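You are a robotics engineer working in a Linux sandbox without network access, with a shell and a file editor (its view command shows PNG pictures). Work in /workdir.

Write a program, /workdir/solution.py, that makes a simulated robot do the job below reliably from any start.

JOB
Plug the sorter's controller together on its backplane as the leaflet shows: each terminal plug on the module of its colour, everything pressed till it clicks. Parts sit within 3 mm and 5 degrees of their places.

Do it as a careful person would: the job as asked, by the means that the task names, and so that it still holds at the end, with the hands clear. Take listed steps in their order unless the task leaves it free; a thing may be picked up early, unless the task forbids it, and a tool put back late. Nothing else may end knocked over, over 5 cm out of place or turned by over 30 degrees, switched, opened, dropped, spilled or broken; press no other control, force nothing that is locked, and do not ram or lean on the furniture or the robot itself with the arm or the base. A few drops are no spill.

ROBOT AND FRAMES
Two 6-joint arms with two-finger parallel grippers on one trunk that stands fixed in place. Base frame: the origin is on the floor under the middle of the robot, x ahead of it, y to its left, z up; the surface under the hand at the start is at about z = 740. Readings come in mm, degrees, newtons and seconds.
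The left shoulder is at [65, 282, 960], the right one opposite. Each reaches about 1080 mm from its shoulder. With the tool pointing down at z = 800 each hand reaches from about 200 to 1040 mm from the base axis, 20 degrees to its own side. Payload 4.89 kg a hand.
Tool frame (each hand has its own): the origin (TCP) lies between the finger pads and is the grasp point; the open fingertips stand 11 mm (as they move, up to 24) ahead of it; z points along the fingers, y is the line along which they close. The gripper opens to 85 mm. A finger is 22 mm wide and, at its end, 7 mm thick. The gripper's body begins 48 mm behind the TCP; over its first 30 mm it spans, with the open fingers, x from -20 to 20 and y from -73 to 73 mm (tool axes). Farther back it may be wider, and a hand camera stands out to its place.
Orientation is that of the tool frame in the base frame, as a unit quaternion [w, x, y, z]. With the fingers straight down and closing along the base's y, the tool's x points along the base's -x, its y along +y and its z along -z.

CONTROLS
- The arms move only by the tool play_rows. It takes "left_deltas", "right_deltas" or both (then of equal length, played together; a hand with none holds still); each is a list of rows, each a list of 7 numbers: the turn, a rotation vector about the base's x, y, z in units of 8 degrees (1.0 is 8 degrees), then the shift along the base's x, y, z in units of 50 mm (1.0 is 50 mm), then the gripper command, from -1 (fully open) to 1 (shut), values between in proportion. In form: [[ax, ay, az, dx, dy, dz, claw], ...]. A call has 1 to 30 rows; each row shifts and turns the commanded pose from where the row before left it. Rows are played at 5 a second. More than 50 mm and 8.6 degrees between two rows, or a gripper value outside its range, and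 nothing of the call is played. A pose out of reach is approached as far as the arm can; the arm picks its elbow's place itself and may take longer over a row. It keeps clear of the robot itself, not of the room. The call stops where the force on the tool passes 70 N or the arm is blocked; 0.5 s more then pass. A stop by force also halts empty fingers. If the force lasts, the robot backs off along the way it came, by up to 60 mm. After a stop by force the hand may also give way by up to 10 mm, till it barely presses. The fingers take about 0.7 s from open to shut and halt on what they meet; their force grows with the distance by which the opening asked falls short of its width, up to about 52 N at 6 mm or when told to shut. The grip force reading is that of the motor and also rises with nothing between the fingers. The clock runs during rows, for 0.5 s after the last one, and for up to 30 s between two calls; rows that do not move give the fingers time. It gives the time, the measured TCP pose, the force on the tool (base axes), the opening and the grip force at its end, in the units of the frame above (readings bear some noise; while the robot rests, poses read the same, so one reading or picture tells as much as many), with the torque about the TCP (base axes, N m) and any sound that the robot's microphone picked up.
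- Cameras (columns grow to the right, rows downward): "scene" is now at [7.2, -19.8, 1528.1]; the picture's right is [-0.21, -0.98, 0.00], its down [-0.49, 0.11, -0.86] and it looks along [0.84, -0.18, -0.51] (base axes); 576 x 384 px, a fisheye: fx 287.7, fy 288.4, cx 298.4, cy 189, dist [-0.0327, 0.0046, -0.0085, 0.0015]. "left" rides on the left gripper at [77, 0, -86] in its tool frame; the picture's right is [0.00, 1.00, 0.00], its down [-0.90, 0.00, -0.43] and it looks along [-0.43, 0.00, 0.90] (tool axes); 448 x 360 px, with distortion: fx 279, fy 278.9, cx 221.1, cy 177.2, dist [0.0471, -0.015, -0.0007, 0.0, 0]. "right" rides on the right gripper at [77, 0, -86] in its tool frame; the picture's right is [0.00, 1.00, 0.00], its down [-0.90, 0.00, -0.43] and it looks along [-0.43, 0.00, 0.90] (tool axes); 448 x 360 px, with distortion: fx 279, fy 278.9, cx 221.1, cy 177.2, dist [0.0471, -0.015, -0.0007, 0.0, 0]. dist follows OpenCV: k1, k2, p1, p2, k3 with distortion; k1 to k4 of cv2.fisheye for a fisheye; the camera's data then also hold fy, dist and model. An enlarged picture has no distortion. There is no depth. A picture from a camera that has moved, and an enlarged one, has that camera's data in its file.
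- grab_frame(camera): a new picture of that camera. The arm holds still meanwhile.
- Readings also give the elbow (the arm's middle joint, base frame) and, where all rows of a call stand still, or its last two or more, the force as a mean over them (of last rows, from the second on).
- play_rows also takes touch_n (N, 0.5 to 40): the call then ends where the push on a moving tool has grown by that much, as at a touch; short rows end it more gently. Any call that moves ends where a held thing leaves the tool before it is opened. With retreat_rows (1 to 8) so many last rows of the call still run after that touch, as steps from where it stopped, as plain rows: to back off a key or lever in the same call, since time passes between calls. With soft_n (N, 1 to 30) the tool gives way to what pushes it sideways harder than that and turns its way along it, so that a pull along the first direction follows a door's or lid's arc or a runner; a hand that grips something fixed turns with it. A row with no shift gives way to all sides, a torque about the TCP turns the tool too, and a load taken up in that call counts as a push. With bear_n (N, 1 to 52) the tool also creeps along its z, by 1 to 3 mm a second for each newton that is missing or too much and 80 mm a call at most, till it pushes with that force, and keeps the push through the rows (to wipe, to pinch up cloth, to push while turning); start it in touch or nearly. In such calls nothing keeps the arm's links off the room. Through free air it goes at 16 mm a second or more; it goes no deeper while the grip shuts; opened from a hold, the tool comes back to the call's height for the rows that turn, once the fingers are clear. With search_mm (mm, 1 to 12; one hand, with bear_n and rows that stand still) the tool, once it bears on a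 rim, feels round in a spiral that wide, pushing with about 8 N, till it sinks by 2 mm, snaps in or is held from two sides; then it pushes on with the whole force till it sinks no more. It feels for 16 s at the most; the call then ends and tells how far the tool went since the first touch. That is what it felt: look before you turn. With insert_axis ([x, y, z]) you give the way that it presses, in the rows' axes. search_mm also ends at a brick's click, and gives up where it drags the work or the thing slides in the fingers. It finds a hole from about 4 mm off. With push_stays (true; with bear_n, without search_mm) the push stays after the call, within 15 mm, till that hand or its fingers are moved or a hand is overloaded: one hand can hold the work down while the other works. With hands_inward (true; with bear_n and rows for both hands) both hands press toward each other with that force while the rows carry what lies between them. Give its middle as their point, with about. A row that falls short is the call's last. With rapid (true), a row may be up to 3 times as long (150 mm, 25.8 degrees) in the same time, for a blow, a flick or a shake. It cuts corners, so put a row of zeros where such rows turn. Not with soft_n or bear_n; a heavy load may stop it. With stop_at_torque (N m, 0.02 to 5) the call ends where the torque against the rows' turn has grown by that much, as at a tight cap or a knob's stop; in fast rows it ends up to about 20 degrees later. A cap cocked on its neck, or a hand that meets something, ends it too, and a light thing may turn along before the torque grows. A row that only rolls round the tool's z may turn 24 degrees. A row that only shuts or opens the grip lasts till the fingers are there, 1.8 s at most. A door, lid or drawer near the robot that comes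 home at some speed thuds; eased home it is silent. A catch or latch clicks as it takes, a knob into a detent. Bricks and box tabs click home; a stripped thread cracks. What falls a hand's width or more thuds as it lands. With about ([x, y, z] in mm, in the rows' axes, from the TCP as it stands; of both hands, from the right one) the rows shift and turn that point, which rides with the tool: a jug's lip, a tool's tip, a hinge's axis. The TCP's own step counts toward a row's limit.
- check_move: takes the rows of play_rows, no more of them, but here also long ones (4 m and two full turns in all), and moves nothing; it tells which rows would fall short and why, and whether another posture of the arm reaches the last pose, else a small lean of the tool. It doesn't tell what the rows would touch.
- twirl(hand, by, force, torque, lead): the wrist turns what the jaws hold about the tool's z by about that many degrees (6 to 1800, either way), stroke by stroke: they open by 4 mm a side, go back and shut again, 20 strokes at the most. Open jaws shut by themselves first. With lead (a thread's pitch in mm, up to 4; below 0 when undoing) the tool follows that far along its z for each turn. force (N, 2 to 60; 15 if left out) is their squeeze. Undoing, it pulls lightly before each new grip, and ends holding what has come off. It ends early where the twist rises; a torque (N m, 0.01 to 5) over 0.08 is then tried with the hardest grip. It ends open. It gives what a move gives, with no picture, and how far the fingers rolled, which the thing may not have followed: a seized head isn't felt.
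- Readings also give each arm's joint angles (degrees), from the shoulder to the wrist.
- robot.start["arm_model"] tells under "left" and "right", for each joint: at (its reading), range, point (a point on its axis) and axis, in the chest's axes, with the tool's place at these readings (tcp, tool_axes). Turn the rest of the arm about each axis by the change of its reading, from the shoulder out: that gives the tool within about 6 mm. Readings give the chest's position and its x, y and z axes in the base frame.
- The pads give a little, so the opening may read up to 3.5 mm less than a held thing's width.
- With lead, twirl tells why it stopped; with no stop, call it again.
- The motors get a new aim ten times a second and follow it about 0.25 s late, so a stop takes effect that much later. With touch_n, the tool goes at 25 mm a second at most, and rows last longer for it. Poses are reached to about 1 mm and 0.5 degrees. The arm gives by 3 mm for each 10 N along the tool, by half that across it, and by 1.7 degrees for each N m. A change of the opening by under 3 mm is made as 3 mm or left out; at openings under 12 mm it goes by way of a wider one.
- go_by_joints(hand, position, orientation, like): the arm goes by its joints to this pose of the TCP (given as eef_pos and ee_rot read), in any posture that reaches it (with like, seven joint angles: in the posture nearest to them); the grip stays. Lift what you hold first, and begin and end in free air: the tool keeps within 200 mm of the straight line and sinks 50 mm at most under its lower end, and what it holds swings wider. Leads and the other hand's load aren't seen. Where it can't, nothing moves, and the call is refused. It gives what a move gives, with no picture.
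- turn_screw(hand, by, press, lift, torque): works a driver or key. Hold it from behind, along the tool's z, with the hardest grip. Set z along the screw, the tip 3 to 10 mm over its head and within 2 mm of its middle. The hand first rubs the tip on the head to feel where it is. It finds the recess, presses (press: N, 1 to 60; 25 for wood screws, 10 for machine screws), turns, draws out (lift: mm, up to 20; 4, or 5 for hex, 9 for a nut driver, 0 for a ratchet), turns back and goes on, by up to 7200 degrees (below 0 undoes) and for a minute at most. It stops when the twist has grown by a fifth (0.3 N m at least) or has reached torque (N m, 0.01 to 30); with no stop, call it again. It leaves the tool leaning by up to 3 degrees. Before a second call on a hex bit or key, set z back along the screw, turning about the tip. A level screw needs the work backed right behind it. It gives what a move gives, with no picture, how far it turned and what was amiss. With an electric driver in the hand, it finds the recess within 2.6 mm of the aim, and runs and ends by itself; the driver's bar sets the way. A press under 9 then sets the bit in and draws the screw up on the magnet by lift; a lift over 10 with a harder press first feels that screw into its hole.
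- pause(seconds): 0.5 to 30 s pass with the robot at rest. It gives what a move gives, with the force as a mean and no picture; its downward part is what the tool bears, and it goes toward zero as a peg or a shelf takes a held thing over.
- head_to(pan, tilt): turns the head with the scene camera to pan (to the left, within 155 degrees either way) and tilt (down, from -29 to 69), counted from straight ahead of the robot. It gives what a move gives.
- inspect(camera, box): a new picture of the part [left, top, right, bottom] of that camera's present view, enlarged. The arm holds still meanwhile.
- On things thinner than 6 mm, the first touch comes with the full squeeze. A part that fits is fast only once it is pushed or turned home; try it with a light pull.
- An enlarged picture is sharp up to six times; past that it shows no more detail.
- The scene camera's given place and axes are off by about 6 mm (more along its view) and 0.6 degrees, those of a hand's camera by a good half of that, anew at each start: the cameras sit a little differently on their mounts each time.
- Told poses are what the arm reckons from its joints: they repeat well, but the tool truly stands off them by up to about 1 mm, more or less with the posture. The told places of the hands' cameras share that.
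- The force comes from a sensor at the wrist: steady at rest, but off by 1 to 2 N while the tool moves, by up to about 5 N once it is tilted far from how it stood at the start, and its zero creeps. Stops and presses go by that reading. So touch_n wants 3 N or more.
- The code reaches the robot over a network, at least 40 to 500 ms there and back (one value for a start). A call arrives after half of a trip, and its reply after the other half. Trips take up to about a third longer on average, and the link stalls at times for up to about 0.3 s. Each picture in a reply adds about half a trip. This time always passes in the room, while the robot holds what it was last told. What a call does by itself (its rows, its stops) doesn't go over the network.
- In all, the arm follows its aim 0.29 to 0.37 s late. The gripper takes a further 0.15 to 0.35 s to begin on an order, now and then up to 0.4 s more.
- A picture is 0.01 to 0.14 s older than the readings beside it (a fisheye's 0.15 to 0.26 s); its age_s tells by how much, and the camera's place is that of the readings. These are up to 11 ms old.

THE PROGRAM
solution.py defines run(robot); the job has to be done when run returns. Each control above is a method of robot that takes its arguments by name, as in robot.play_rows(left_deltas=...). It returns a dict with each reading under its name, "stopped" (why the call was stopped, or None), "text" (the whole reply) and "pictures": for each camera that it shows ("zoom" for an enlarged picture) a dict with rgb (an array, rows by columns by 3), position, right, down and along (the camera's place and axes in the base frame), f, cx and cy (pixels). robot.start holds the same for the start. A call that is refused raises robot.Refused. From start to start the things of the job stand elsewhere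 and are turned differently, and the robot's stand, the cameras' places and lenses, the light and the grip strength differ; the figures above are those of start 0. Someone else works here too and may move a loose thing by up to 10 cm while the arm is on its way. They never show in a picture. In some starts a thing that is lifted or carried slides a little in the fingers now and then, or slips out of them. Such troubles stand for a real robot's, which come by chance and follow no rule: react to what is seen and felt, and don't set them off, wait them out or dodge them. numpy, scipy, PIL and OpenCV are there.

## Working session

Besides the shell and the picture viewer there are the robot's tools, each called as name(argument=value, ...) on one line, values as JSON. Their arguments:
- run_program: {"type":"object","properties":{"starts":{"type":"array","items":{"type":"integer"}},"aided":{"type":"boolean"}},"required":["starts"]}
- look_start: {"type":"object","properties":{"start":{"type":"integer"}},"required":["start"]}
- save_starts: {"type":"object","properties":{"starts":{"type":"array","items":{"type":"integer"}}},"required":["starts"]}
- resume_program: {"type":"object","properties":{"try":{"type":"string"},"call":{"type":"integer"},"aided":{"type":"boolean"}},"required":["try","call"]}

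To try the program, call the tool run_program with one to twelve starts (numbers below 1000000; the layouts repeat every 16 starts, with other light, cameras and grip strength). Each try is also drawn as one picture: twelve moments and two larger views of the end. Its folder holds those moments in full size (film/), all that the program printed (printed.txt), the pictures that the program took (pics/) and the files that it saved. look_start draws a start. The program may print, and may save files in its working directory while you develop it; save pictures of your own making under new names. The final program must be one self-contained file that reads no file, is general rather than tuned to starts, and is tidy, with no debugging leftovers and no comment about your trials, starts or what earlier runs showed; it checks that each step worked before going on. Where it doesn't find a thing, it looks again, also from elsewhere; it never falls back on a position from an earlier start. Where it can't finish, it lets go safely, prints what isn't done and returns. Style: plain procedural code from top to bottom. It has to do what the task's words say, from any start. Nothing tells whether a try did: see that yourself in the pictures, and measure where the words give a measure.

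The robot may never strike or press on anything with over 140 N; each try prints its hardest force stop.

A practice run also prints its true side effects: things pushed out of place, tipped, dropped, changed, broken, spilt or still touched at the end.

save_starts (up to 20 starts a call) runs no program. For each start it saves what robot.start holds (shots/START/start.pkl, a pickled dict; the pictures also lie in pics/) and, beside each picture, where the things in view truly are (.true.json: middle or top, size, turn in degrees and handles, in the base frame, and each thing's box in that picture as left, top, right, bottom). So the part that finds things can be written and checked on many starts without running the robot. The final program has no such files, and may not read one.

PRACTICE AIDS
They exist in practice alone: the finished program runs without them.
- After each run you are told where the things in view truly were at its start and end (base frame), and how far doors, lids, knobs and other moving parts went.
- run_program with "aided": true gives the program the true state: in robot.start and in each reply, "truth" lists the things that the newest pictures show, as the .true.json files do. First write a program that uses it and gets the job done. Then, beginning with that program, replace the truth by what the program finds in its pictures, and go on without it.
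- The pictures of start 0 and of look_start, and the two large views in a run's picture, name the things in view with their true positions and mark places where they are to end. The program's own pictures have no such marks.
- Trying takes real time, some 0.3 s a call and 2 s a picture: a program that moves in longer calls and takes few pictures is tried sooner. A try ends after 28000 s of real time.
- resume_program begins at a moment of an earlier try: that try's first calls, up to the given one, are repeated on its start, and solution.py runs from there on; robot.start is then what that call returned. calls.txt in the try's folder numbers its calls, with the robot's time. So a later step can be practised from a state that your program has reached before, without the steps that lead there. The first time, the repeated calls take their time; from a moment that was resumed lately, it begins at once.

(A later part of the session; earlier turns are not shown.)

```bash
cd /workdir; cat src/70_plan.py src/80_do.py src/90_run.py
```

```text
# ------------------------------------------------------------------ planning

def grip_at(tip, along, closing, model):
    """The tool's pose, in a part's axes, with the fingertips at a point; and the width gripped."""
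    width = 2 * abs(closing) @ model["half"]
    axes = np.column_stack([np.cross(closing, along), closing, along])
    return frame(tip - fingertip(width) * along, axes), width


def tip_height(along, down):
    """How far above a surface the middle of the fingertips has to stay."""
    return 3.6 + 8.8 * norm(np.cross(along, down))


def tumbles_needed(down):
    return round(1 + down[2])


def settled(model, grip):
    """A grip after the closing fingers have turned and shifted the part square between them."""
    in_hand = inv(grip)
    axes = aligning(in_hand[:3, :3] @ nearest_axis(grip[:3, 1]), Y) @ in_hand[:3, :3]
    return inv(frame(carried(in_hand, model["middle"]) * (1, 0, 1) - axes @ model["middle"], axes))


def width_in(model, grip):
    return 2 * abs(nearest_axis(grip[:3, 1])) @ model["half"]


def carrying_grips(model, pose):
    """Square grips on a resting part, the best first: (grip, width, what points down when it is put back)."""
    down = underside(pose)
    sides = [axis for axis in AXES if axis @ down == 0]
    for lean, side, hand_side in product((0, 15, 25, 45, 52, 38, 31, 59), sides, (1, -1)):
        along = np.cos(np.radians(lean)) * down + np.sin(np.radians(lean)) * side
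        for new_down in [down, side][:1 + (lean > 30)]:
            tip = min(12, 38 - abs(along) @ model["half"]) * along
            for floor in (down, new_down):
                tip -= floor * max(0, tip @ floor + tip_height(along, floor) - abs(floor) @ model["half"])
            yield *grip_at(model["middle"] + tip, along, hand_side * np.cross(down, side), model), new_down


def makeshift_grips(model, pose):
    """Like carrying_grips, but also off the middle, shallow or askew, for a part that lies awkwardly."""
    middle, half = model["boxes"][0]
    points, grips = lattice({"middle": 0, "half": half}, 11, 0), []
    skews = [0 * X] + [size * turn(angle * Y) @ X for size in (10, 20, 30) for angle in range(0, 360, 45)]
    for closing, swing, skew in product(AXES, range(0, 360, 10), skews):
        along = turn(swing * closing) @ np.roll(closing, 1)
        square = np.column_stack([np.cross(closing, along), closing, along])
        axes, down = square @ turn(skew), nearest_axis(along - 0.25 * Z)
        steepness = -pose[2, :3] @ axes[:, 2]
        if steepness < 0.35:
            continue
        x, y, z = (points @ axes).T
        faces = [side * points @ closing > abs(closing) @ half - 0.1 for side in (1, -1)]
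        for aside, depth in product(x.max() * np.array([0, 0.35, -0.35, 0.7, -0.7]), (26, 18, 12, 8)):
            tip = z[abs(x - aside) < 11].min() + depth
            between = (abs(x - aside) < 11) & (z < tip)
            contact = min(between[face].mean() for face in faces) * 4 * half.prod() / (abs(closing) @ half)
            grip = frame(middle + axes @ (aside, (y[between].min() + y[between].max()) / 2,
                                          tip - fingertip(2 * abs(closing) @ half)), axes)
            if contact > 50 and square @ (aside, 0, tip) @ down + tip_height(along, down) < abs(down) @ half:
                cost = norm(skew) / 10 - 2 * steepness + abs(aside) / 20 + 200 / contact
                grips.append((cost, grip, np.ptp(y[between]), down))
    return [choice[1:] for choice in sorted(grips, key=lambda choice: choice[0])]


def seating_grips(part):
    """Grips from above on a part's front and back, the best first."""
    top, depth, rim = {"module": (57.8, 22, 12), "plug": (24, 13, 7), "relay": (42, 22, 7)}[part["sort"]]
    choices = product(range(-40, 41, 10), (-1, 1), (0, 3, 6, 9))
    for lean, side, shift in sorted(choices, key=lambda choice: abs(choice[0] - 2) + 6 * choice[1] + 2 * choice[2]):
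        along = turn(lean * Y) @ -Z
        tip = np.array([shift, 0, top - depth / 2]) + along * depth / 2
        tip[2] = max(tip[2], rim + tip_height(along, -Z))
        yield grip_at(tip, along, side * Y, part["model"])


def opening_for(hand, tool, width, boxes, reserve, own_boxes=None):
    """The opening with which a hand gets in to a grip, round the part's own boxes, and out; 0 if it can't."""
    margin = 2.5 * min(reserve, 1)
    if not (reaches(hand, tool, reserve) and reaches(hand, backed(tool, STANDOFF), reserve)
            and room(arm_balls(hand, tool, min(width, FULL_OPENING)), boxes) > margin):
        return 0
    if own_boxes:
        boxes = [np.concatenate(pair) for pair in zip(boxes, own_boxes)]
    for opening in np.minimum(width + np.array([20, 10, 32, 5]), FULL_OPENING):
        if all(room(arm_balls(hand, backed(tool, back), opening), boxes) > margin for back in (0, 20, 40, STANDOFF)):
            return opening
    return 0


def places_to_put(cell, part, down):
    """Poses in which a part may be put on a free piece of the bench, the handiest first."""
    here, model = middle_of(part), part["model"]
    spots = cell["spots"]
    space = gaps(spots, boxes_of(fixtures(cell) + bodies_of(all_but(cell, part)))).min(0) - norm(model["half"])
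    costs = (norm(spots - here, axis=1) + 0.6 * norm(spots - part["home"][:3, 3], axis=1) + 0.5 * spots[:, 0]
             - 5 * np.minimum(space, 60) - 3 * np.minimum([edge_distance(cell, spot) for spot in spots], 190))
    for point in cell["keep clear"]:
        costs += 5 * np.maximum(0, 250 - norm(spots - point, axis=1))
    level = next(axes for axes in (turn(angle * axis) for angle in (0, 90, -90, 180) for axis in (X, Y))
                 if (axes @ down)[2] < -0.9)
    used = []
    for k in np.argsort(costs):
        in_front = carried(inv(cell["plate"]), spots[k])[1] < -40
        if in_front and space[k] > 25 and len(used) < 14 and all(norm(spots[k] - other) > 90 for other in used):
            used.append(spots[k])
            places = [resting(model, turn(yaw * Z) @ level, spots[k], spots[k, 2]) for yaw in range(0, 360, 30)]
            yield from sorted(places, key=lambda place: apart(place, part["pose"])[1])


def plan_move(cell, part, at_least=0):
    """The first of the fewest moves that take a part home: hand, grip, opening and where to put it."""
    model, boxes = part["model"], obstacles(cell, bodies_of(all_but(cell, part)))
    hands = sorted(SIDE, key=lambda hand: -SIDE[hand] * part["pose"][1, 3])
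    seatings = [(hand, grip, width) for grip, width in seating_grips(part) for hand in SIDE
                if opening_for(hand, part["home"] @ grip, width, boxes, 2)]

    def untried(tool):
        return all(np.any(np.greater(apart(tool, other), (8, 18))) for other in part["failed grips"])

    def last_move(pose, choices, reserve):
        for hand, grip, width in choices:
            opening = opening_for(hand, pose @ grip, width, boxes, reserve)
            if opening and untried(pose @ grip):
                return hand, grip, opening, None
        return None

    @lru_cache(maxsize=None)
    def good_places(down, moves):
        return tee((place for place in places_to_put(cell, part, np.array(down))
                    if (first_move(place, moves, 3) if moves else last_move(place, seatings[:3], 3))), 1)[0]

    def first_move(pose, moves, reserve, grips=carrying_grips):
        own_boxes = boxes_of([(model, pose)])
        for (grip, width, down), hand in product(grips(model, pose), hands):
            opening = tumbles_needed(down) < moves and opening_for(hand, pose @ grip, width, boxes, reserve, own_boxes)
            if opening and untried(pose @ grip):
                square = settled(model, grip)
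                for place in copy(good_places(tuple(down), moves - 1)):
                    if opening_for(hand, place @ square, width_in(model, grip), boxes, 3):
                        return hand, grip, opening, place
        return None

    fewest = max(at_least, tumbles_needed(underside(part["pose"])))
    found = last_move(part["pose"], seatings[:12], 1) if fewest == 0 else None
    tries = (max(fewest, 1), 2), (fewest + 1, 2), (3, 0.7, makeshift_grips), (3, 0.1, makeshift_grips)
    for options in tries if seatings else ():
        found = found or first_move(part["pose"], *options)
    return found


def gets_shut_in(cell, number):
    """Whether the parts that are fitted before this one would keep the hands from it."""
    part = cell["parts"][number]
    boxes = obstacles(cell, [(other["model"], shifted(other["home"], 10 * Z)) for other in cell["parts"][:number]])
    return not any(opening_for(hand, part["pose"] @ grip, width, boxes, 2)
                   for (grip, width, _), hand in product(carrying_grips(part["model"], part["pose"]), SIDE))


# ------------------------------------------------------------ handling parts

def take(cell, part, hand, grip, opening):
    """Grips a part, after a last look at it from where the hand comes in, and lifts it a little."""
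    model, width = part["model"], width_in(part["model"], grip)
    cell["opening"][hand] = opening
    travel(cell, hand, backed(part["pose"] @ grip, STANDOFF))
    view = hand_view(cell, hand, middle_of(part), 15 + norm(model["half"]))
    dbg_keep('take', cell, part, [view], None)  #dbg
    still_there = track(cell, part, view)
    dbg_view('take', view, part, part['pose'])  #dbg
    tool = part["pose"] @ grip
    part["failed grips"].append(tool)
    if not still_there:
        raise Trouble("it is no longer where it was")
    lined_up = backed(tool, STANDOFF - 15)
    play(cell, hand, glide(hand, tool_pose(cell, hand), lined_up, 5) + glide(hand, lined_up, tool, 5), touch_n=6)
    if apart(tool_pose(cell, hand), tool)[0] > 3.5:
        raise Trouble("the fingers did not get round it")
    closed_on_it = set_fingers(cell, hand, width - 13) > width - 9
    tool = tool_pose(cell, hand)
    if not closed_on_it or feel(cell, hand, shifted(tool, 10 * Z), 20):
        set_fingers(cell, hand, opening)
        raise Trouble("it did not come along")
    part.update({"in hand": inv(settled(model, inv(part["pose"]) @ tool)), "failed grips": [],
                 "gripped": cell["reading"][hand + "_width"]})
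    cell["held"] = part
    dbg('  gripped', part['gripped'], width, cell['reading'][hand + '_grip_force'], 't', cell['reading']['t'])  #dbg


def check_hold(cell, part, hand):
    """Measures how a held part sits in the fingers now, in case it has slid; gives the view."""
    model, tool = part["model"], tool_pose(cell, hand)
    part["pose"] = tool @ part["in hand"]
    if abs(cell["reading"][hand + "_width"] - part["gripped"]) > 4:
        raise Trouble("it slipped from the fingers")
    view = hand_view(cell, hand, middle_of(part) - 15 * Z, 25 + norm(model["half"]))
    dbg_keep('hold', cell, part, [view], None)  #dbg
    fits = []
    for sag, twist in product((0, 3, 6, -3), (0, 5, -5)):
        guess = shifted(tool, -sag * Z) @ frame(axes=turn(twist * Y)) @ part["in hand"]
        pose, share = refine(model, guess, [view], (2, 0.5, 2, 0.3, 3, 0.3), bodies_around(cell, part),
                             steps_for(view, middle_of(part)), tool[:3, :3])
        fits.append((share - 0.008 * sum(apart(pose, part["pose"])), pose))
        if fits[0][0] > 0.6 and max(apart(fits[0][1], part["pose"])) < 1:
            break
    share, pose = max(fits, key=lambda fit: fit[0])
    dbg_view('hold', view, part, pose, round(share, 2), (inv(part['pose']) @ pose)[:3, 3].round(2), turn_of(inv(part['pose']) @ pose).round(2), len(fits), round(fits[0][0], 2))  #dbg
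    if share < 0.35:
        raise Trouble("it has shifted in the fingers")
    part.update({"pose": pose, "in hand": inv(tool) @ pose})
    return view


def let_go(cell, hand):
    """Opens the fingers as far as there is room, and draws the hand back."""
    part, tool, width = cell["held"], tool_pose(cell, hand), cell["reading"][hand + "_width"]
    boxes = obstacles(cell, bodies_of(all_but(cell, part)))
    set_fingers(cell, hand, opening_for(hand, tool, width + 1, boxes, 0.5) or width + 11)
    cell["held"] = None
    move(cell, hand, backed(tool, STANDOFF))


def put_down(cell, part, hand, place):
    travel(cell, hand, shifted(place, 20 * Z) @ inv(part["in hand"]))
    check_hold(cell, part, hand)
    tool = place @ inv(part["in hand"])
    if not feel(cell, hand, shifted(tool, 4 * Z)):
        feel(cell, hand, shifted(tool, -8 * Z), 4, 1.2)
    pose = tool_pose(cell, hand) @ part["in hand"]
    dbg('  put', (pose - place)[:3, 3].round(1), cell['reading'][hand + '_force'])  #dbg
    if pose[2, 3] > place[2, 3] + 6 or cell["reading"][hand + "_width"] < part["gripped"] - 4:
        raise Trouble("it did not come down where it should")
    part["pose"] = place
    let_go(cell, hand)


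def press(cell, hand, zero):
    """Pushes straight down, harder and harder, till it clicks; then eases off."""
    axes, pushed = tool_pose(cell, hand)[:3, :3], np.zeros(3)
    give = axes @ np.diag(ARM_GIVE) @ axes.T
    tool = tool_pose(cell, hand)  #dbg
    for force in (12, 22, 32, 42, 50, 56, 60):
        if cell["clicked"]:
            break
        step = give @ (force_on(cell, hand) - zero - force * Z)
        if play(cell, hand, [shifted(tool_pose(cell, hand), step * share) for share in (0.33, 0.67, 1)], 3):
            return
        pushed += step
        dbg('  press', force, (tool_pose(cell, hand) - tool)[:3, 3].round(1), (force_on(cell, hand) - zero).round(1), cell['reading'][hand + '_wrist_torque'])  #dbg
    play(cell, hand, [shifted(tool_pose(cell, hand), -pushed * share) for share in (0.3, 0.6)])


def insert(cell, part, hand, searching):
    """Sets a held part on its connector and presses it in; if told to, feels for the connector first."""
    aside = 5 * cell["plate"][:3, 0] * (part["sort"] == "module")
    travel(cell, hand, shifted(part["home"], aside + (ENGAGEMENT + 16) * Z) @ inv(part["in hand"]))
    view = check_hold(cell, part, hand)
    plate, share = refine(backplane_model(), cell["plate"], [view], (1, 1, 0.7, 0.05, 0.05, 0.1),
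                          bodies_of(cell["parts"]), (3, 2, 2, 1.5))
    dbg('  plate', round(share, 2), (plate - cell['plate'])[:3, 3].round(2))  #dbg
    home = (plate if share > 0.4 else cell["plate"]) @ part["seat"]
    home = dbg_home(cell, part, hand, home)  #dbg
    tool = home @ inv(part["in hand"])
    stopped = feel(cell, hand, shifted(tool, (ENGAGEMENT + 8) * Z), stride=3)
    if stopped:
        raise Trouble(stopped)
    zero = force_on(cell, hand)
    feel(cell, hand, shifted(tool, -3 * Z), 5, 1.2)
    dbg('  touch', (inv(home) @ tool_pose(cell, hand) @ part['in hand'])[:3, 3].round(1), turn_of(inv(home) @ tool_pose(cell, hand) @ part['in hand']).round(1), cell['reading'][hand + '_force'])  #dbg
    if cell["reading"][hand + "_width"] < part["gripped"] - 4:
        raise Trouble("it slipped from the fingers")
    if searching:
        play(cell, hand, [], 5, bear_n=16, search_mm=4, insert_axis=[0, 0, -1])
        dbg('  search', cell['reading']['text'][:260].replace('\n', ' '), (inv(home) @ tool_pose(cell, hand) @ part['in hand'])[:3, 3].round(1))  #dbg
    press(cell, hand, zero)
    dbg('  end', (inv(home) @ tool_pose(cell, hand) @ part['in hand'])[:3, 3].round(1), cell['reading'][hand + '_force'], cell['clicked'])  #dbg


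def height_over_home(cell, part, hand):
    """How far a hand's camera shows a part to stand above its place; None if it does not show there."""
    view = hand_view(cell, hand, middle_of(part), 20 + norm(part["model"]["half"]))
    dbg_keep('home', cell, part, [view], None)  #dbg
    pose, share = max((refine(part["model"], shifted(part["home"], rise * Z), [view], (0.4, 0.4, 2, 0.5, 0.5, 0.3),
                              bodies_around(cell, part), steps_for(view, middle_of(part))[2:]) for rise in (0, 4, 8)),
                      key=lambda fit: fit[1])
    dbg_view('home', view, part, pose, round(share, 2), (inv(part['home']) @ pose)[:3, 3].round(1))  #dbg
    return (pose - part["home"])[2, 3] if share > 0.42 else None


def push_on_top(cell, part, hand, rise):
    """Presses a part that stands on its connector with the shut fingertips."""
    start, model = tool_pose(cell, hand), part["model"]
    top = carried(part["home"], (model["middle"][2] + model["half"][2] + rise) * Z)
    tool = backed(frame(top, start[:3, :3]), fingertip(0))
    set_fingers(cell, hand, 0)
    feel(cell, hand, shifted(tool, 12 * Z))
    zero = force_on(cell, hand)
    if feel(cell, hand, shifted(tool, -5 * Z), 5, 1.2):
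        press(cell, hand, zero)
    move(cell, hand, shifted(tool, 20 * Z))
    move(cell, hand, start)
    set_fingers(cell, hand, part["gripped"] + 20)


def seat(cell, part, hand):
    """Plugs a held part in, lets go of it and makes sure that it is home."""
    cell["clicked"] = False
    insert(cell, part, hand, searching=False)
    if not cell["clicked"] and not feel(cell, hand, shifted(tool_pose(cell, hand), 22 * Z), 40):
        insert(cell, part, hand, searching=True)
    part["pose"] = part["home"]
    let_go(cell, hand)
    rise = height_over_home(cell, part, hand)
    if rise is not None and (rise > 3.5 or not cell["clicked"]):
        push_on_top(cell, part, hand, rise)
        rise = height_over_home(cell, part, hand)
    part["seated"] = cell["clicked"] or (rise is not None and rise < 2.2)
    if not part["seated"]:
        raise Trouble("it did not click")


def put_aside(cell, part, hand):
    """Lowers whatever the hand holds, however it holds it, onto a free piece of the bench."""
    tool, spots = tool_pose(cell, hand), cell["spots"]
    boxes = boxes_of(fixtures(cell) + bodies_of(all_but(cell, part)))
    nearest = spots[np.argsort(norm(spots - tool[:3, 3], axis=1) + 0.5 * abs(spots[:, 0] - 680))]
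    for spot, along in product(nearest, (tool[:3, 2], -Z)):
        goal = rolled(hand, spot + 15 * Z, along, np.clip(roll_of(hand, tool), -150, 150))
        balls = arm_balls(hand, goal, FULL_OPENING, (part["model"], part["in hand"]))
        if reaches(hand, goal, 5) and room(balls, boxes) > 30:
            travel(cell, hand, shifted(goal, 75 * Z))
            feel(cell, hand, shifted(goal, -10 * Z), 5, 3)
            part["pose"] = resting(part["model"], np.eye(3), spot, spot[2])
            return let_go(cell, hand)
    raise Trouble("there is no room to put it down")


def come_clear(cell):
    """After trouble: leaves the working hand empty and drawn back."""
    for hand in cell["out"] if len(cell["out"]) == 1 else ():
        part, tool = cell["held"], tool_pose(cell, hand)
        if part:
            part["pose"] = tool @ part["in hand"]
        if part and set_fingers(cell, hand, cell["opening"][hand]) > cell["opening"][hand] + 3:
            put_aside(cell, part, hand)
        else:
            cell["held"] = None
            feel(cell, hand, backed(tool, STANDOFF), 15)


def move_once(cell, part, at_least=0):
    """Makes the next move that brings a part nearer home; tells whether a hand can get at it."""
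    locate(cell, part)
    found = plan_move(cell, part, at_least)
    if not found: dbg_keep('noplan', cell, part, [], None)  #dbg
    if found:
        hand, grip, opening, place = found
        dbg(' move', part['name'], hand, 'lean', round(np.degrees(np.arccos(min(1, -(part['pose'] @ grip)[2, 2])))), 'skew', round(apart(grip, settled(part['model'], grip))[1]), middle_of(part).round(), None if place is None else place[:3, 3].round(), 't', cell['reading']['t'])  #dbg
        part["in doubt"] = True
        take(cell, part, hand, grip, opening)
        if place is None:
            seat(cell, part, hand)
        else:
            put_down(cell, part, hand, place)
        part["in doubt"] = False
    return bool(found)


def make_room(cell, part):
    """Takes away the nearest loose neighbour that a hand can get at."""
    point = middle_of(part)
    cell["keep clear"] = [point]
    loose = [other for other in all_but(cell, part) if other["pose"] is not None and not other["seated"]]
    for other in sorted(loose, key=lambda other: norm(middle_of(other) - point)):
        if norm(middle_of(other) - point) < 220 and move_once(cell, other, 1):
            return
    part["in doubt"] = True
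    raise Trouble("no hand gets a grip on it")


def work_on(cell, part, only_fetch=False):
    """Brings a part home, or only out to the front of the bench, trying again after trouble."""
    troubles, clear = [], True
    for _ in range(24):
        try:
            if not clear:
                come_clear(cell)
            clear = True
            if not move_once(cell, part, int(only_fetch)):
                make_room(cell, part)
            elif only_fetch or part["seated"]:
                return
        except Trouble as trouble:
            dbg('TROUBLE', part['name'], str(trouble).split(';')[0].split(': ')[-1][:70], 't', cell['reading']['t'])  #dbg
            troubles, clear = troubles + [str(trouble)], False
            if troubles.count(str(trouble)) > (1 if part["pose"] is None else 5):
                break
    raise Trouble(f"{part['name']}: {troubles[-1] if troubles else 'it gets no nearer its place'}")
# ------------------------------------------------------------------- the job

def list_parts():
    """The parts in the leaflet's order, each with its place on the backplane."""
    slots = {colour: np.array([x, 0, BOARD_LEVEL]) for colour, _, x in MODULES}
    parts = [("module", colour, module_model(colour, width), slots[colour]) for colour, width, _ in MODULES]
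    parts += [("plug", colour, plug_model(colour), slots[colour] + HEADER_SEAT) for colour in PLUGS]
    parts += [("relay", colour, relay_model(colour), (x, SOCKET_ROW, SOCKET_LEVEL)) for colour, x in RELAYS]
    return [{"name": f"{colour} {sort}", "sort": sort, "colour": colour, "model": model, "seat": frame(seat),
             "pose": None, "in doubt": False, "seated": False, "not at": [], "failed grips": []}
            for sort, colour, model, seat in parts]


def new_cell(robot):
    """All that is known of the robot and the bench; the backplane's pose is a stand-in till it is found."""
    cell = {"robot": robot, "reading": robot.start, "parts": list_parts(), "held": None, "out": set(SIDE),
            "opening": dict.fromkeys(SIDE, FULL_OPENING), "mount": dict.fromkeys([*SIDE, "scene"], np.eye(4)),
            "plate": frame((2000, 0, 740)), "keep clear": [], "clicked": False}
    cell["leaflet"] = backplane_model(), cell["plate"]
    cell["lens on tool"] = {hand: inv(tool_pose(cell, hand)) @ told_pose(robot.start["pictures"][hand]) for hand in SIDE}
    return cell


def assemble(cell):
    views = survey(cell)
    find_backplane(cell, views)
    map_bench(cell, views)
    find_loose_parts(cell, views)
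    find_free_spots(cell, views)
    dbg_parts(cell)  #dbg
    for number, part in enumerate(cell["parts"]):
        if part["pose"] is None or gets_shut_in(cell, number):
            work_on(cell, part, only_fetch=True)
    for part in cell["parts"]:
        work_on(cell, part)


def run(robot):
    cell = new_cell(robot)
    DEBUG['cell'] = cell  #dbg
    try:
        assemble(cell)
    except Trouble as trouble:
        print("Stopped:", trouble)
    for _ in range(3):
        with suppress(Trouble):
            come_clear(cell)
            for hand in sorted(cell["out"]):
                park(cell, hand)
    missing = [part["name"] for part in cell["parts"] if not part["seated"]]
    print("Not fitted: " + ", ".join(missing) if missing else "All parts are fitted and have clicked home.")
```

```bash
cd /workdir; cat dev/sab.py dev/dbg.py dev/load.py dev/v.py dev/t6.py; ls dev; ls runs/013_start6
```

```text
_seat, _work_on, _call, _leads = seat, work_on, call, leads
RNG = {}
def call(cell, control, **a):
    r = _call(cell, control, **a)
    if 'truth' in r and control == 'inspect':
        t = r['truth']; DEBUG['truth'] = t
    return r
def seat(cell, part, hand):
    rng = RNG.setdefault(0, np.random.default_rng(int(1e4 * abs(cell['mount']['left'][0, 3]))))
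    if part.setdefault('sab', rng.random() > SHARE): return _seat(cell, part, hand)
    part['sab'] = True
    aside = 5 * cell["plate"][:3, 0] * (part["sort"] == "module")
    goal = shifted(part["home"], aside + (ENGAGEMENT + 16) * Z) @ inv(part["in hand"])
    way = find_way(cell, hand, goal)
    back = rng.choice([0, 1, 1, 1]) * rng.uniform(0, 45 if part['sort'] == 'relay' else 110)
    while len(way) > 2 and carried(inv(cell['plate']), way[-2][:3, 3])[1] > -170: del way[-2]
    end = shifted(way[-1], -back * cell['plate'][:3, 1] + rng.normal(0, 3) * cell['plate'][:3, 0])
    stopped = play(cell, hand, way[:-1] + glide(hand, way[-2], end, 30))
    if not stopped:
        o = cell['opening'][hand]; set_fingers(cell, hand, part['gripped'] + rng.choice([4, 14])); play(cell, hand, [backed(end, 20), backed(end, 40)]); set_fingers(cell, hand, o)
    dbg('SABOTAGE', part['name'], round(back))
    raise Trouble('dropped on purpose')
def leads(cell, part, last_seen):
    DEBUG['wides'] = 0
    return _leads(cell, part, last_seen)
_look_around = look_around
def look_around(cell, point, radius, distance):
    DEBUG['wides'] += radius > 150
    if DEBUG['wides'] > 2: raise Trouble('it is nowhere to be seen')
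    return _look_around(cell, point, radius, distance)
def work_on(cell, part, only_fetch=False):
    if part['sort'] == 'plug' and not only_fetch and not [p for p in cell['parts'] if p['name'] == part['colour'] + ' module'][0]['seated']: return
    try: _work_on(cell, part, only_fetch)
    except Trouble as t:
        print('GAVE UP', t); dbg('GAVE UP', t); come_clear(cell)
SHARE = 0.4
_press = press
def dbg_home(cell, part, hand, home):
    rng = RNG[0]
    mode = part.setdefault('mode', rng.choice(['off', 'weak', '', '', '', '', '', '']))
    if mode: dbg('MODE', mode, part['name'])
    if mode == 'off': return home @ frame(part.setdefault('off', 2.7 * turn(rng.uniform(-90, 90) * Z) @ X))
    return home
def press(cell, hand, zero):
    _press(cell, hand, zero - 45 * Z if cell['held'] and cell['held'].get('mode') == 'weak' else zero) if not (cell['held'] and cell['held'].get('mode') == 'weak') else None
import time, pickle, traceback
DEBUG = {'n': 0, 'ims': [], 'sheets': 0, 'kept': []}
np.set_printoptions(suppress=True, linewidth=160, legacy='1.25')
def dbg(*a):
    open('dbg.txt', 'a').write(' '.join(str(x) for x in a) + '\n')
def dbg_reply(r, hand):
    if r['stopped'] and 'as was asked' not in r['stopped']: dbg('   stopped:', r['stopped'].split(';')[0][:150], 't', r['t'], r[hand + '_eef_pos'], r[hand + '_width'])
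    if r.get('heard'): dbg('   sound:', r['heard'], 't', r['t'])
def dbg_home(cell, part, hand, home): return home
def dbg_keep(tag, cell, part, views, point):
    light = lambda p: {k: copy(v) for k, v in p.items() if k != 'model'}
    DEBUG['kept'].append(dict(tag=tag, n=DEBUG['n'], part=[p is part for p in cell['parts']].index(True), parts=[light(p) for p in cell['parts']], point=point, truth=DEBUG.get('truth'),
        views=[(v['n'], v['camera'], round(cell['reading'][v['camera'] + '_width']), v['fingers'][0][1]) for v in views]))
def dbg_flush():
    ims = DEBUG['ims']
    if ims:
        W = np.zeros((360 * ((len(ims) + 3) // 4), 448 * 4, 3), 'u1')
        for k, i in enumerate(ims): W[360 * (k // 4):360 * (k // 4) + i.shape[0], 448 * (k % 4):448 * (k % 4) + i.shape[1]] = i
        cv2.imwrite(f"sheet{DEBUG['sheets']:02}.jpg", W[..., ::-1]); DEBUG['sheets'] += 1; DEBUG['ims'] = []
def dbg_view(tag, view, part, pose, *a):
    im = (255 * (np.clip(view['image'], 0, 255) / 255) ** .8).astype('u1')
    if pose is not None:
        bodies = [(part['model'], pose)] + view['fingers']
        flat = flatten(view, bodies)
        for (m, p), col in zip(bodies, ((255, 0, 255), (0, 255, 0))):
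            for q in visible_edges(view, flat, m, p, 3)[1].round().astype(int): im[q[1], q[0]] = col
    im = np.ascontiguousarray(im[:360, :448])
    cv2.putText(im, f"{DEBUG['n']} {tag} {part['name']}", (3, 16), 0, .55, (255, 0, 0), 2)
    if a or tag != 'study': dbg('  view', DEBUG['n'], tag, *a)
    DEBUG['n'] += 1
    DEBUG['ims'].append(im)
    if len(DEBUG['ims']) == 12: dbg_flush()
def dbg_parts(cell):
    for p in cell['parts']:
        dbg('found', p['name'], None if p['pose'] is None else (middle_of(p).round(), underside(p['pose'])), sorted([(round(float(l[1]), 2), l[4]) for l in DEBUG['logs'][id(p)]])[::-1][:3])
_run = run
def run(robot):
    try: _run(robot)
    except Exception: dbg(traceback.format_exc()); print(traceback.format_exc()[-600:])
    dbg_flush()
    pickle.dump({**DEBUG['cell'], 'robot': None, 'kept': DEBUG['kept'], 'reading': {k: v for k, v in DEBUG['cell']['reading'].items() if k != 'pictures'}}, open('cell.pkl', 'wb'))
    print(sum(l.startswith('TROUBLE') for l in open('dbg.txt')), 'troubles')
import os
os.environ['OMP_NUM_THREADS']=os.environ['OPENBLAS_NUM_THREADS']='1'
DEBUG={}
import glob
exec(open('/workdir/dev/head.py').read()); exec(open('/workdir/dev/truth.py').read())
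cv2.setNumThreads(1)
def dbg(*a,**k): pass
for _f in sorted(glob.glob('/workdir/src/*.py')): exec(compile(open(_f).read(),_f,'exec'))
def load_cell(run):
    cell=pickle.load(open(f'/workdir/runs/{run}/cell.pkl','rb')); cell['keep clear']=[]; cell['run']=run
    m,p=cell['leaflet']
    if p[2,2]>.99: p=p@frame((0,8,0),turn(-LEAFLET_LEAN*X))
    cell['leaflet']=(build('any',block(2*m['half'][0],80,0,320,0,'body',m['middle'][0],40)),p)
    cell['parts']=[{**n,**o,'model':n['model']} for n,o in zip(list_parts(),cell['parts'])]
    return cell
def restore(cell,k):
    fs=sorted(glob.glob(f"/workdir/runs/{cell['run']}/pics/*_zoom.json"),key=lambda f:int(f.split('/')[-1].split('_')[0]))
    for p,l in zip(cell['parts'],k['parts']): p.update(l)
    views=[]
    for n,cam,w,tool in k['views']:
        p=json.load(open(fs[n])); p['rgb']=cv2.imread(fs[n][:-4]+'png')[...,::-1].copy()
        v=as_view(cell,cam,p); v['fingers']=[(fingers_model(w),tool)]; views.append(v)
    return cell['parts'][k['part']],views,k['point']
import sys,cv2,re,numpy as np
ims=[]
for a in sys.argv[1:]:
    r,s,v=re.match(r'(\d+)s(\d+)v(\d+)',a).groups(); v=int(v)
    W=cv2.imread(f'/workdir/runs/{r}_start{s}/sheet{v//12:02}.jpg'); k=v%12
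    ims.append(W[360*(k//4):360*(k//4+1),448*(k%4):448*(k%4+1)])
while len(ims)%min(4,len(ims)): ims.append(0*ims[0])
cv2.imwrite('/tmp/v.png',np.vstack([np.hstack(ims[i:i+4]) for i in range(0,len(ims),4)]))
exec(open('/workdir/dev/load.py').read())
import re
ims=[]
for a in sys.argv[1:]:
    r,s,v=re.match(r'(\d+)s(\d+)v(\d+)',a).groups(); cell=load_cell(f'{r}_start{s}')
    k=[k for k in cell['kept'] if k['tag']=='study' and k['n']==int(v)][0]
    part,views,point=restore(cell,k); t0=time.time()
    others=bodies_around(cell,part,point)
    point=next(iter(likely_places(part,views,point,40+norm(part['model']['half']),others+[cell['leaflet']])),point); t1=time.time()
    pose,q=find_tumbled(part,views,point,others)
    tr=[(t['centre'],t.get('tilt')) for t in (k['truth'] or []) if t['name'].startswith(part['colour']) and t['name'].endswith(part['sort'])]
    print(a,point.round(),round(q,2),DEBUG['fits'][:1],[f for f in DEBUG['fits'] if f[2]>20][:1],carried(pose,part['model']['middle']).round(1),np.degrees(np.arccos(pose[2,2])).round(),tr,round(t1-t0),round(time.time()-t1))
    ims+=[overlay(v,[(part['model'],pose)],1) for v in views[:4]]
sheet(ims,'/tmp/v.png',4)
c1.py
c2.py
dbg.py
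ed.py
head.py
kin.py
lib0.py
load.py
m1.py
m2.py
m3.py
measure.py
ortho.py
sab.py
stats.py
t1.py
t2.py
t3.py
t4.py
t5.py
t6.py
truth.py
v.py
calls.txt
cell.pkl
dbg.txt
film
film.png
pics
printed.txt
sheet00.jpg
sheet01.jpg
sheet02.jpg
sheet03.jpg
sheet04.jpg
sheet05.jpg
sheet06.jpg
sheet07.jpg
sheet08.jpg
sheet09.jpg
sheet10.jpg
sheet11.jpg
sheet12.jpg
sheet13.jpg
sheet14.jpg
sheet15.jpg
sheet16.jpg
sheet17.jpg
sheet18.jpg
solution.py
```

```bash
cd /workdir; for s in 6 9 11 12 13 15 18 25; do echo "== $s"; grep -E "SABOTAGE|MODE|TROUBLE|GAVE UP" runs/013_start$s/dbg.txt | cut -c1-130; done
```

```text
== 6
SABOTAGE teal module 0
TROUBLE teal module dropped on purpose t 286.1
MODE off teal module
SABOTAGE blue module 0
TROUBLE blue module dropped on purpose t 532.6
MODE off red module
SABOTAGE green module 62
TROUBLE green module dropped on purpose t 897.9
SABOTAGE red plug 0
TROUBLE red plug dropped on purpose t 1465.3
SABOTAGE yellow plug 64
TROUBLE yellow plug dropped on purpose t 1695.5
SABOTAGE orange relay 13
TROUBLE orange relay dropped on purpose t 1913.2
TROUBLE orange relay the force on the tool passed its limit at 70 N (the readings are from  t 2054.1
TROUBLE orange relay the force on the tool changed by as much as was asked t 2138.3
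TROUBLE orange relay the force on the tool changed by as much as was asked t 2222.0
TROUBLE orange relay the force on the tool changed by as much as was asked t 2307.4
TROUBLE orange relay the force on the tool changed by as much as was asked t 2389.6
TROUBLE orange relay the force on the tool changed by as much as was asked t 2471.6
TROUBLE orange relay the force on the tool changed by as much as was asked t 2554.2
TROUBLE orange relay the force on the tool changed by as much as was asked t 2635.6
TROUBLE orange relay the force on the tool changed by as much as was asked t 2718.0
GAVE UP orange relay: stopped in row 4 (left hand): the force on the tool changed by as much as was asked; the commanded pose now 
MODE off white relay
MODE off orange relay
MODE off orange relay
TROUBLE orange relay it is nowhere to be seen t 3023.4
TROUBLE orange relay it is nowhere to be seen t 3093.8
GAVE UP orange relay: it is nowhere to be seen
== 9
TROUBLE white relay it is nowhere to be seen t 410.6
TROUBLE white relay it is nowhere to be seen t 775.6
GAVE UP white relay: it is nowhere to be seen
SABOTAGE teal module 83
TROUBLE teal module dropped on purpose t 1070.5
MODE weak blue module
MODE weak blue module
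SABOTAGE green module 0
TROUBLE green module dropped on purpose t 1654.0
SABOTAGE yellow module 49
TROUBLE yellow module dropped on purpose t 1996.0
MODE off yellow module
MODE off black module
MODE off black module
SABOTAGE red plug 0
TROUBLE red plug dropped on purpose t 2587.3
SABOTAGE yellow plug 19
TROUBLE yellow plug dropped on purpose t 3053.1
MODE weak yellow plug
MODE weak yellow plug
SABOTAGE orange relay 19
TROUBLE orange relay dropped on purpose t 3336.9
TROUBLE white relay it is nowhere to be seen t 3799.8
TROUBLE white relay it is nowhere to be seen t 4075.5
GAVE UP white relay: it is nowhere to be seen
SABOTAGE orange relay 40
TROUBLE orange relay dropped on purpose t 4283.6
MODE off orange relay
== 11
SABOTAGE grey module 84
TROUBLE grey module dropped on purpose t 178.1
TROUBLE teal module the held thing left the tool t 360.2
TROUBLE blue module the held thing left the tool t 644.5
MODE off blue module
TROUBLE red module the held thing left the tool t 793.5
SABOTAGE red module 21
TROUBLE red module dropped on purpose t 924.9
SABOTAGE yellow module 95
TROUBLE yellow module dropped on purpose t 1362.4
SABOTAGE black module 32
TROUBLE black module dropped on purpose t 1582.6
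MODE off black module
MODE off grey plug
TROUBLE red plug the held thing left the tool t 1990.2
SABOTAGE green plug 95
TROUBLE green plug dropped on purpose t 2143.7
MODE weak green plug
MODE weak green plug
TROUBLE yellow plug the held thing left the tool t 2327.8
MODE off orange relay
SABOTAGE white relay 41
TROUBLE white relay dropped on purpose t 2614.8
SABOTAGE orange relay 0
TROUBLE orange relay dropped on purpose t 2831.2
TROUBLE orange relay it did not come along t 2908.2
TROUBLE orange relay it is nowhere to be seen t 3205.7
TROUBLE orange relay it is nowhere to be seen t 3313.2
GAVE UP orange relay: it is nowhere to be seen
== 12
SABOTAGE grey module 100
TROUBLE grey module dropped on purpose t 160.6
SABOTAGE teal module 105
TROUBLE teal module dropped on purpose t 421.4
SABOTAGE blue module 75
TROUBLE blue module dropped on purpose t 692.8
MODE off yellow module
SABOTAGE grey plug 49
TROUBLE grey plug dropped on purpose t 1342.7
TROUBLE grey plug it is no longer where it was t 1484.3
TROUBLE grey plug it is no longer where it was t 1654.8
TROUBLE grey plug it is nowhere to be seen t 1902.8
TROUBLE grey plug it is nowhere to be seen t 2161.4
GAVE UP grey plug: it is nowhere to be seen
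SABOTAGE blue plug 0
TROUBLE blue plug dropped on purpose t 2250.2
MODE off yellow plug
SABOTAGE orange relay 0
TROUBLE orange relay dropped on purpose t 2777.3
TROUBLE orange relay the hand met something t 2908.4
TROUBLE orange relay it did not click t 3050.7
TROUBLE orange relay it did not come along t 3135.1
TROUBLE orange relay it has shifted in the fingers t 3215.7
TROUBLE orange relay the force on the tool passed its limit at 99 N (the readings are from  t 3345.0
TROUBLE orange relay the hand met something t 3432.8
TROUBLE orange relay it did not click t 3569.2
TROUBLE orange relay the fingers did not get round it t 3674.7
TROUBLE orange relay the fingers did not get round it t 3776.7
TROUBLE orange relay the fingers did not get round it t 3883.8
TROUBLE orange relay the fingers did not get round it t 3990.2
TROUBLE orange relay the fingers did not get round it t 4096.5
TROUBLE orange relay the fingers did not get round it t 4209.5
GAVE UP orange relay: the fingers did not get round it
SABOTAGE white relay 38
TROUBLE white relay dropped on purpose t 4279.9
TROUBLE orange relay it is nowhere to be seen t 4511.3
TROUBLE orange relay it is nowhere to be seen t 4584.6
GAVE UP orange relay: it is nowhere to be seen
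TROUBLE orange relay it is nowhere to be seen t 4663.8
TROUBLE orange relay it is nowhere to be seen t 4737.0
GAVE UP orange relay: it is nowhere to be seen
== 13
SABOTAGE grey module 104
TROUBLE grey module dropped on purpose t 189.1
MODE weak red module
MODE weak red module
SABOTAGE green module 93
TROUBLE green module dropped on purpose t 828.1
MODE weak green module
MODE weak green module
TROUBLE green module it did not click t 1075.6
MODE weak green module
MODE weak green module
TROUBLE green module it did not click t 1243.6
MODE weak green module
MODE weak green module
SABOTAGE black module 83
TROUBLE black module dropped on purpose t 1643.3
MODE weak black module
MODE weak black module
TROUBLE black module it did not click t 1836.8
TROUBLE black module the force on the tool changed by as much as was asked t 1967.8
MODE weak black module
MODE weak black module
TROUBLE black module it did not click t 2131.1
TROUBLE black module it is no longer where it was t 2243.8
MODE weak black module
TROUBLE black module the force on the tool changed by as much as was asked t 2381.0
MODE weak black module
MODE weak black module
TROUBLE black module it did not click t 2538.7
TROUBLE black module it is no longer where it was t 2648.6
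MODE weak black module
MODE weak black module
TROUBLE black module it did not click t 2813.3
TROUBLE black module it is no longer where it was t 2926.1
MODE weak black module
TROUBLE black module the force on the tool changed by as much as was asked t 3067.3
MODE weak black module
MODE weak black module
MODE weak blue plug
MODE weak blue plug
SABOTAGE green plug 1
TROUBLE green plug dropped on purpose t 3661.1
SABOTAGE yellow plug 0
TROUBLE yellow plug dropped on purpose t 3958.5
SABOTAGE orange relay 17
TROUBLE orange relay dropped on purpose t 4410.0
== 15
MODE weak grey module
MODE weak grey module
SABOTAGE teal module 74
TROUBLE teal module dropped on purpose t 395.5
SABOTAGE red module 53
TROUBLE red module dropped on purpose t 808.6
SABOTAGE yellow module 101
TROUBLE yellow module dropped on purpose t 1235.9
SABOTAGE black module 95
TROUBLE black module dropped on purpose t 1474.5
SABOTAGE yellow plug 0
TROUBLE yellow plug dropped on purpose t 2172.2
SABOTAGE white relay 0
TROUBLE white relay dropped on purpose t 2636.7
SABOTAGE orange relay 24
TROUBLE orange relay dropped on purpose t 2998.6
SABOTAGE orange relay 17
TROUBLE orange relay dropped on purpose t 3236.9
== 18
MODE off teal module
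SABOTAGE blue module 8
TROUBLE blue module dropped on purpose t 358.8
MODE weak blue module
MODE weak blue module
TROUBLE blue module it did not click t 554.5
MODE weak blue module
MODE weak blue module
TROUBLE blue module it did not click t 706.8
MODE weak blue module
MODE weak blue module
TROUBLE blue module it did not click t 858.6
MODE weak blue module
MODE weak blue module
SABOTAGE red module 43
TROUBLE red module dropped on purpose t 1091.2
SABOTAGE green module 28
TROUBLE green module dropped on purpose t 1371.2
MODE off black module
SABOTAGE grey plug 102
TROUBLE grey plug dropped on purpose t 1800.8
MODE off grey plug
MODE off grey plug
TROUBLE grey plug it did not click t 1993.9
MODE off grey plug
MODE off grey plug
SABOTAGE blue plug 22
TROUBLE blue plug dropped on purpose t 2316.7
SABOTAGE red plug 54
TROUBLE red plug dropped on purpose t 2596.9
MODE off red plug
SABOTAGE green plug 0
TROUBLE green plug dropped on purpose t 2868.7
TROUBLE green plug it is no longer where it was t 2970.3
MODE off white relay
MODE off white relay
SABOTAGE orange relay 5
TROUBLE orange relay dropped on purpose t 3660.0
== 25
SABOTAGE grey module 44
TROUBLE grey module dropped on purpose t 244.1
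SABOTAGE blue module 39
TROUBLE blue module dropped on purpose t 605.0
SABOTAGE red module 62
TROUBLE red module dropped on purpose t 820.4
MODE off yellow module
SABOTAGE black module 107
TROUBLE black module dropped on purpose t 1376.1
MODE off grey plug
SABOTAGE blue plug 106
TROUBLE blue plug dropped on purpose t 1677.5
MODE off yellow plug
SABOTAGE orange relay 32
TROUBLE orange relay dropped on purpose t 2170.3
SABOTAGE white relay 18
TROUBLE white relay dropped on purpose t 2403.6
SABOTAGE orange relay 18
TROUBLE orange relay dropped on purpose t 2654.8
```

```bash
cd /workdir; grep -n "found" runs/013_start9/dbg.txt | cut -c1-200; grep -n -A45 "SABOTAGE yellow plug" runs/013_start9/dbg.txt | cut -c1-200; cat dev/t2.py; cat dev/head.py; cat dev/truth.py
```

```text
15:found grey module (array([852., 243., 765.]), array([-1., -0., -0.])) [(0.79, 0.79), (0.44, 1.0), (0.41, 0.58)]
16:found teal module (array([ 812., -204.,  763.]), array([-1., -0., -0.])) [(0.83, 0.78), (0.27, 0.47)]
17:found blue module (array([ 932., -341.,  755.]), array([-1., -0., -0.])) [(0.81, 0.92), (0.0, 1.0)]
18:found red module (array([668.,  41., 755.]), array([-1., -0., -0.])) [(0.9, 0.92), (0.29, 1.0)]
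19:found green module (array([843., 386., 755.]), array([-1., -0., -0.])) [(0.84, 1.0)]
20:found yellow module (array([734., 130., 755.]), array([-1., -0., -0.])) [(0.83, 0.86), (0.0, 1.0)]
21:found black module (array([634., 147., 750.]), array([-1., -0., -0.])) [(0.91, 1.0)]
22:found grey plug (array([723., -42., 748.]), array([-1., -0., -0.])) [(0.8, 1.0), (0.59, 0.67), (0.54, 1.0)]
23:found blue plug (array([ 789., -429.,  748.]), array([-1., -0., -0.])) [(0.83, 1.0)]
24:found red plug (array([ 856., -349.,  748.]), array([-1., -0., -0.])) [(0.87, 1.0)]
25:found green plug (array([ 994., -134.,  748.]), array([-1., -0., -0.])) [(0.82, 1.0)]
26:found yellow plug (array([ 725., -280.,  748.]), array([-1., -0., -0.])) [(0.82, 1.0)]
27:found orange relay (array([754., 340., 751.]), array([-1., -0., -0.])) [(0.91, 1.0), (0.88, 1.0), (0.83, 1.0)]
28:found white relay None [(0.35, 1.0)]
29:found orange relay (array([700., 252., 751.]), array([-1., -0., -0.])) [(0.88, 1.0), (0.83, 1.0)]
30:found orange relay (array([994., 113., 751.]), array([-1., -0., -0.])) [(0.83, 1.0)]
486:SABOTAGE yellow plug 19
487-TROUBLE yellow plug dropped on purpose t 3053.1
488-  votes [(0.459, array([ 801., -185.,  762.]))]
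489-  view 205 study 0.83 0.8 [(7546, 0.8, 0), (7547, 0.8, 0), (7549, 0.8, 0), (7550, 0.8, 0), (7552, 0.8, 0)] [ 801. -185.  762.]
490- move yellow plug right lean 45 skew 0 [ 803. -183.  756.] [ 741. -225.  740.] t 3113.9
491-  track yellow plug 0.85 [0.5 0.4]
492-  view 210 take
493-  gripped 14.8 15.0 55.6 t 3148.0
494-  view 211 hold 0.55 [-0.12 -2.22 -2.35] [-5.57  0.01 -0.01] 12 0.44
495-  put [ 0.6 -0.3 -0.6] [0.5, -3.8, -0.5]
496-  view 212 examine 0.87 0.85 [(1411, 0.85, 0), (1412, 0.85, 0), (1871, 0.75, 180), (1872, 0.75, 180)]
497- move yellow plug right lean 10 skew 0 [ 741. -225.  752.] None t 3169.9
498-  track yellow plug 0.89 [0.5 0. ]
499-  view 213 take
500-  gripped 32.1 32.0 55.9 t 3183.0
501-  view 214 hold 0.77 [ 0.16 -0.56  0.13] [ 0.05 -0.34 -0.03] 1 0.77
502-  plate 0.6 [0.24 0.53 0.32]
503-MODE weak yellow plug
504-  touch [0.1 0.1 7.1] [ 0.   0.2 -0. ] [-0.1, -1.4, -1.1]
505-  end [0.1 0.1 7.1] [-0.1, -1.4, -1.1] False
506-  view 215 hold 0.78 [-0.2  -0.01  0.09] [-0.02 -0.35 -0.02] 1 0.78
507-  plate 0.62 [0.3  0.75 0.5 ]
508-MODE weak yellow plug
509-  touch [-0.1 -0.1  6.8] [-0.2  0.2 -0. ] [-0.5, -1.0, -1.2]
510-   stopped: stopped in row 5 (right hand): it sank and bears again, or is held from two sides t 3218.1 [898.1, -90.8, 856.5] 32.1
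511-  search t: 3218.1 left_eef_pos: [429.4, 599.3, 1050.1] left_ee_rot: [0.0, -0.382, 0.924, 0.001] left_force: [0.6, 0.8, -1.1] left_mean force: [0.48, 0.93, -1.33] left_wrist_torque: [-0.11, 0.06, 
512-  end [1.1 0.4 5.2] [-1.6, -1.1, 0.1] False
513-  view 216 home 0.65 [0.2 0.4 5.3]
514-  press 12 [ 0.   0.2 -0.1] [ 0.2 -1.   7.5] [0.13, -0.08, 0.0]
515-  press 22 [ 0.7 -1.1 -1.5] [-3.4 -4.  15.5] [-0.02, 0.06, -0.03]
516-  press 32 [ 0.5 -1.5 -2.5] [-4.8 -5.3 24.6] [-0.08, 0.04, -0.02]
517-  press 42 [ 0.3 -2.1 -3. ] [-2.7 -5.8 33.8] [0.03, 0.02, -0.01]
518-  press 50 [-0.1 -3.1 -3.6] [-5.6 -7.5 45.2] [0.14, 0.12, 0.04]
519-  press 56 [-0.3 -3.7 -3.7] [-4.9 -5.4 50.2] [0.26, 0.07, 0.0]
520-  press 60 [-0.5 -3.8 -3.9] [-2.9 -3.9 56.6] [0.35, 0.04, -0.02]
521-  view 217 home 0.45 [0.3 0.  1.4]
522-  view 218 examine 0.92 0.96 [(837, 0.96, 0), (839, 0.96, 0), (902, 0.85, 180), (1585, 0.52, 90)]
523- move orange relay left lean 31 skew 0 [753. 341. 751.] [767. 350. 740.] t 3268.0
524-  track orange relay 0.79 [0.2 0. ]
525-  view 219 take
526-  gripped 28.0 28.0 55.7 t 3285.3
527-  view 220 hold 0.83 [0.2  0.41 0.09] [-0.06 -0.26  0.03] 1 0.83
528-  put [-0.6 -0.3 -0.7] [0.2, 1.8, -2.4]
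529-  view 221 examine 0.86 0.89 [(1120, 0.89, 0), (1120, 0.89, 0), (1325, 0.88, 180), (1325, 0.89, 180)]
530- move orange relay left lean 0 skew 0 [767. 350. 761.] None t 3308.6
531-  track orange relay 0.86 [0.5 0.2]
exec(open('/workdir/dev/load.py').read())
def dbg(*a): print(*a)
class R: pass
for s in map(int,sys.argv[1:]):
    LL=pickle.load(open(f'/workdir/runs/007_start{s}/log.pkl','rb'))
    robot=R(); robot.start=pickle.load(open(f'/workdir/shots/{s}/start.pkl','rb'))
    cell=new_cell(robot); t0=time.time()
    views=[as_view(cell,'scene',e['pic']) for e in LL[:9]]
    it=iter([e['pic'] for e in LL if e['tag']=='plate']*2)
    def look_down(cell,*a): return 'right',as_view(cell,'scene',next(it))
    dbg=lambda *a: print(*a) if 'view' not in a[0] else 0
    find_backplane(cell,views); map_bench(cell,views); print('t',round(time.time()-t0,1))
    find_loose_parts(cell,views); find_free_spots(cell,views); print('t',round(time.time()-t0,1),len(cell['spots']))
    T=truth(s)
    for k in cell['parts']:
        k['home']=cell['plate']@k['seat']
        log=DEBUG['logs'][id(k)]
        if k['pose'] is None: print(k['name'],'NOT FOUND',[(l[0],l[1],l[4]) for l in log]); continue
        pose=k['pose']; c=middle_of(k)
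        t=min([t for t in T if t['name'].startswith(k['colour']) and t['name'].endswith(k['sort'])],key=lambda t:norm(c-t['centre']))
        l=max(log,key=lambda l:l[1]+.25*l[4])
        if k['colour'] not in HUES or norm(c-t['centre'])>5: print(f"{k['name']:14} q={l[1]:.2f} {l[4]}",(c-t['centre']).round(),'yaw',round((heading(pose[:,2])-t['yaw']+90)%360-90),'up',pose[2,:3].round().astype(int),'others',[(float(x[1]),x[4]) for x in log if x is not l and x[1]>0],len(log))
    cell['robot']=None; pickle.dump(cell,open(f'/tmp/cell{s}.pkl','wb'))
import cv2
import numpy as np
from numpy.lib.stride_tricks import sliding_window_view
from numpy.linalg import inv, norm
from scipy import ndimage
from scipy.optimize import least_squares
from scipy.spatial.transform import Rotation
import pickle,time,sys,glob,json
np.set_printoptions(suppress=True,linewidth=160)
def as_view(pic,mount=np.eye(4)):
    A=np.array([pic['right'],pic['down'],pic['along']]).T
    A=Rotation.from_matrix(A).as_matrix()
    return dict(told=frame(pic['position'],A),pose=frame(pic['position'],A)@mount,f=pic['f'],centre=np.array([pic['cx'],pic['cy']]),image=pic['rgb'].astype(np.float32),fingers=[])
def overlay(view,bodies,s=2,col=(255,0,255),gamma=.7):
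    im=cv2.resize((255*(np.clip(view['image'],0,255)/255)**gamma).astype('u1'),None,fx=s,fy=s,interpolation=cv2.INTER_CUBIC)
    flat=flatten(view,list(bodies)+view['fingers'])
    for m,p in bodies:
        _,px,_=visible_edges(view,flat,m,p,2.5)
        for q in ((px+.5)*s-.5).round().astype(int): im[q[1],q[0]]=col
    return im
def sheet(ims,path,cols=3):
    h=max(i.shape[0] for i in ims); w=max(i.shape[1] for i in ims)
    W=np.zeros((h*((len(ims)+cols-1)//cols),w*cols,3),'u1')
    for k,i in enumerate(ims): W[h*(k//cols):h*(k//cols)+i.shape[0],w*(k%cols):w*(k%cols)+i.shape[1]]=i
    cv2.imwrite(path,W[...,::-1])
def pics_of(run):
    out=[]
    for f in sorted(glob.glob(f'/workdir/runs/{run}/pics/*_zoom.json'),key=lambda f:int(f.split('/')[-1].split('_')[0])):
        p=json.load(open(f)); p['rgb']=cv2.imread(f[:-4]+'png')[...,::-1].copy(); p['file']=f; out.append(p)
    return out
raw_view=as_view
def truth(s):
    d={}
    for c in ['scene','left','right']:
        for t in json.load(open(f'/workdir/shots/{s%16}/pics/000_{c}.true.json'))['things']: d[(t['name'],tuple(t['centre']))]=t
    out=[t for t in d.values() if t['name']!='leaflet']
    if s%16==2: out.append(dict(name='red terminal plug',centre=[831,-527,747],yaw=-69,tilt=90,size=[15,32,24]))
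    if s%16==3: out.append(dict(name='red terminal plug',centre=[963,-335,747],yaw=-80,tilt=90,size=[15,32,24]))
    return out
```

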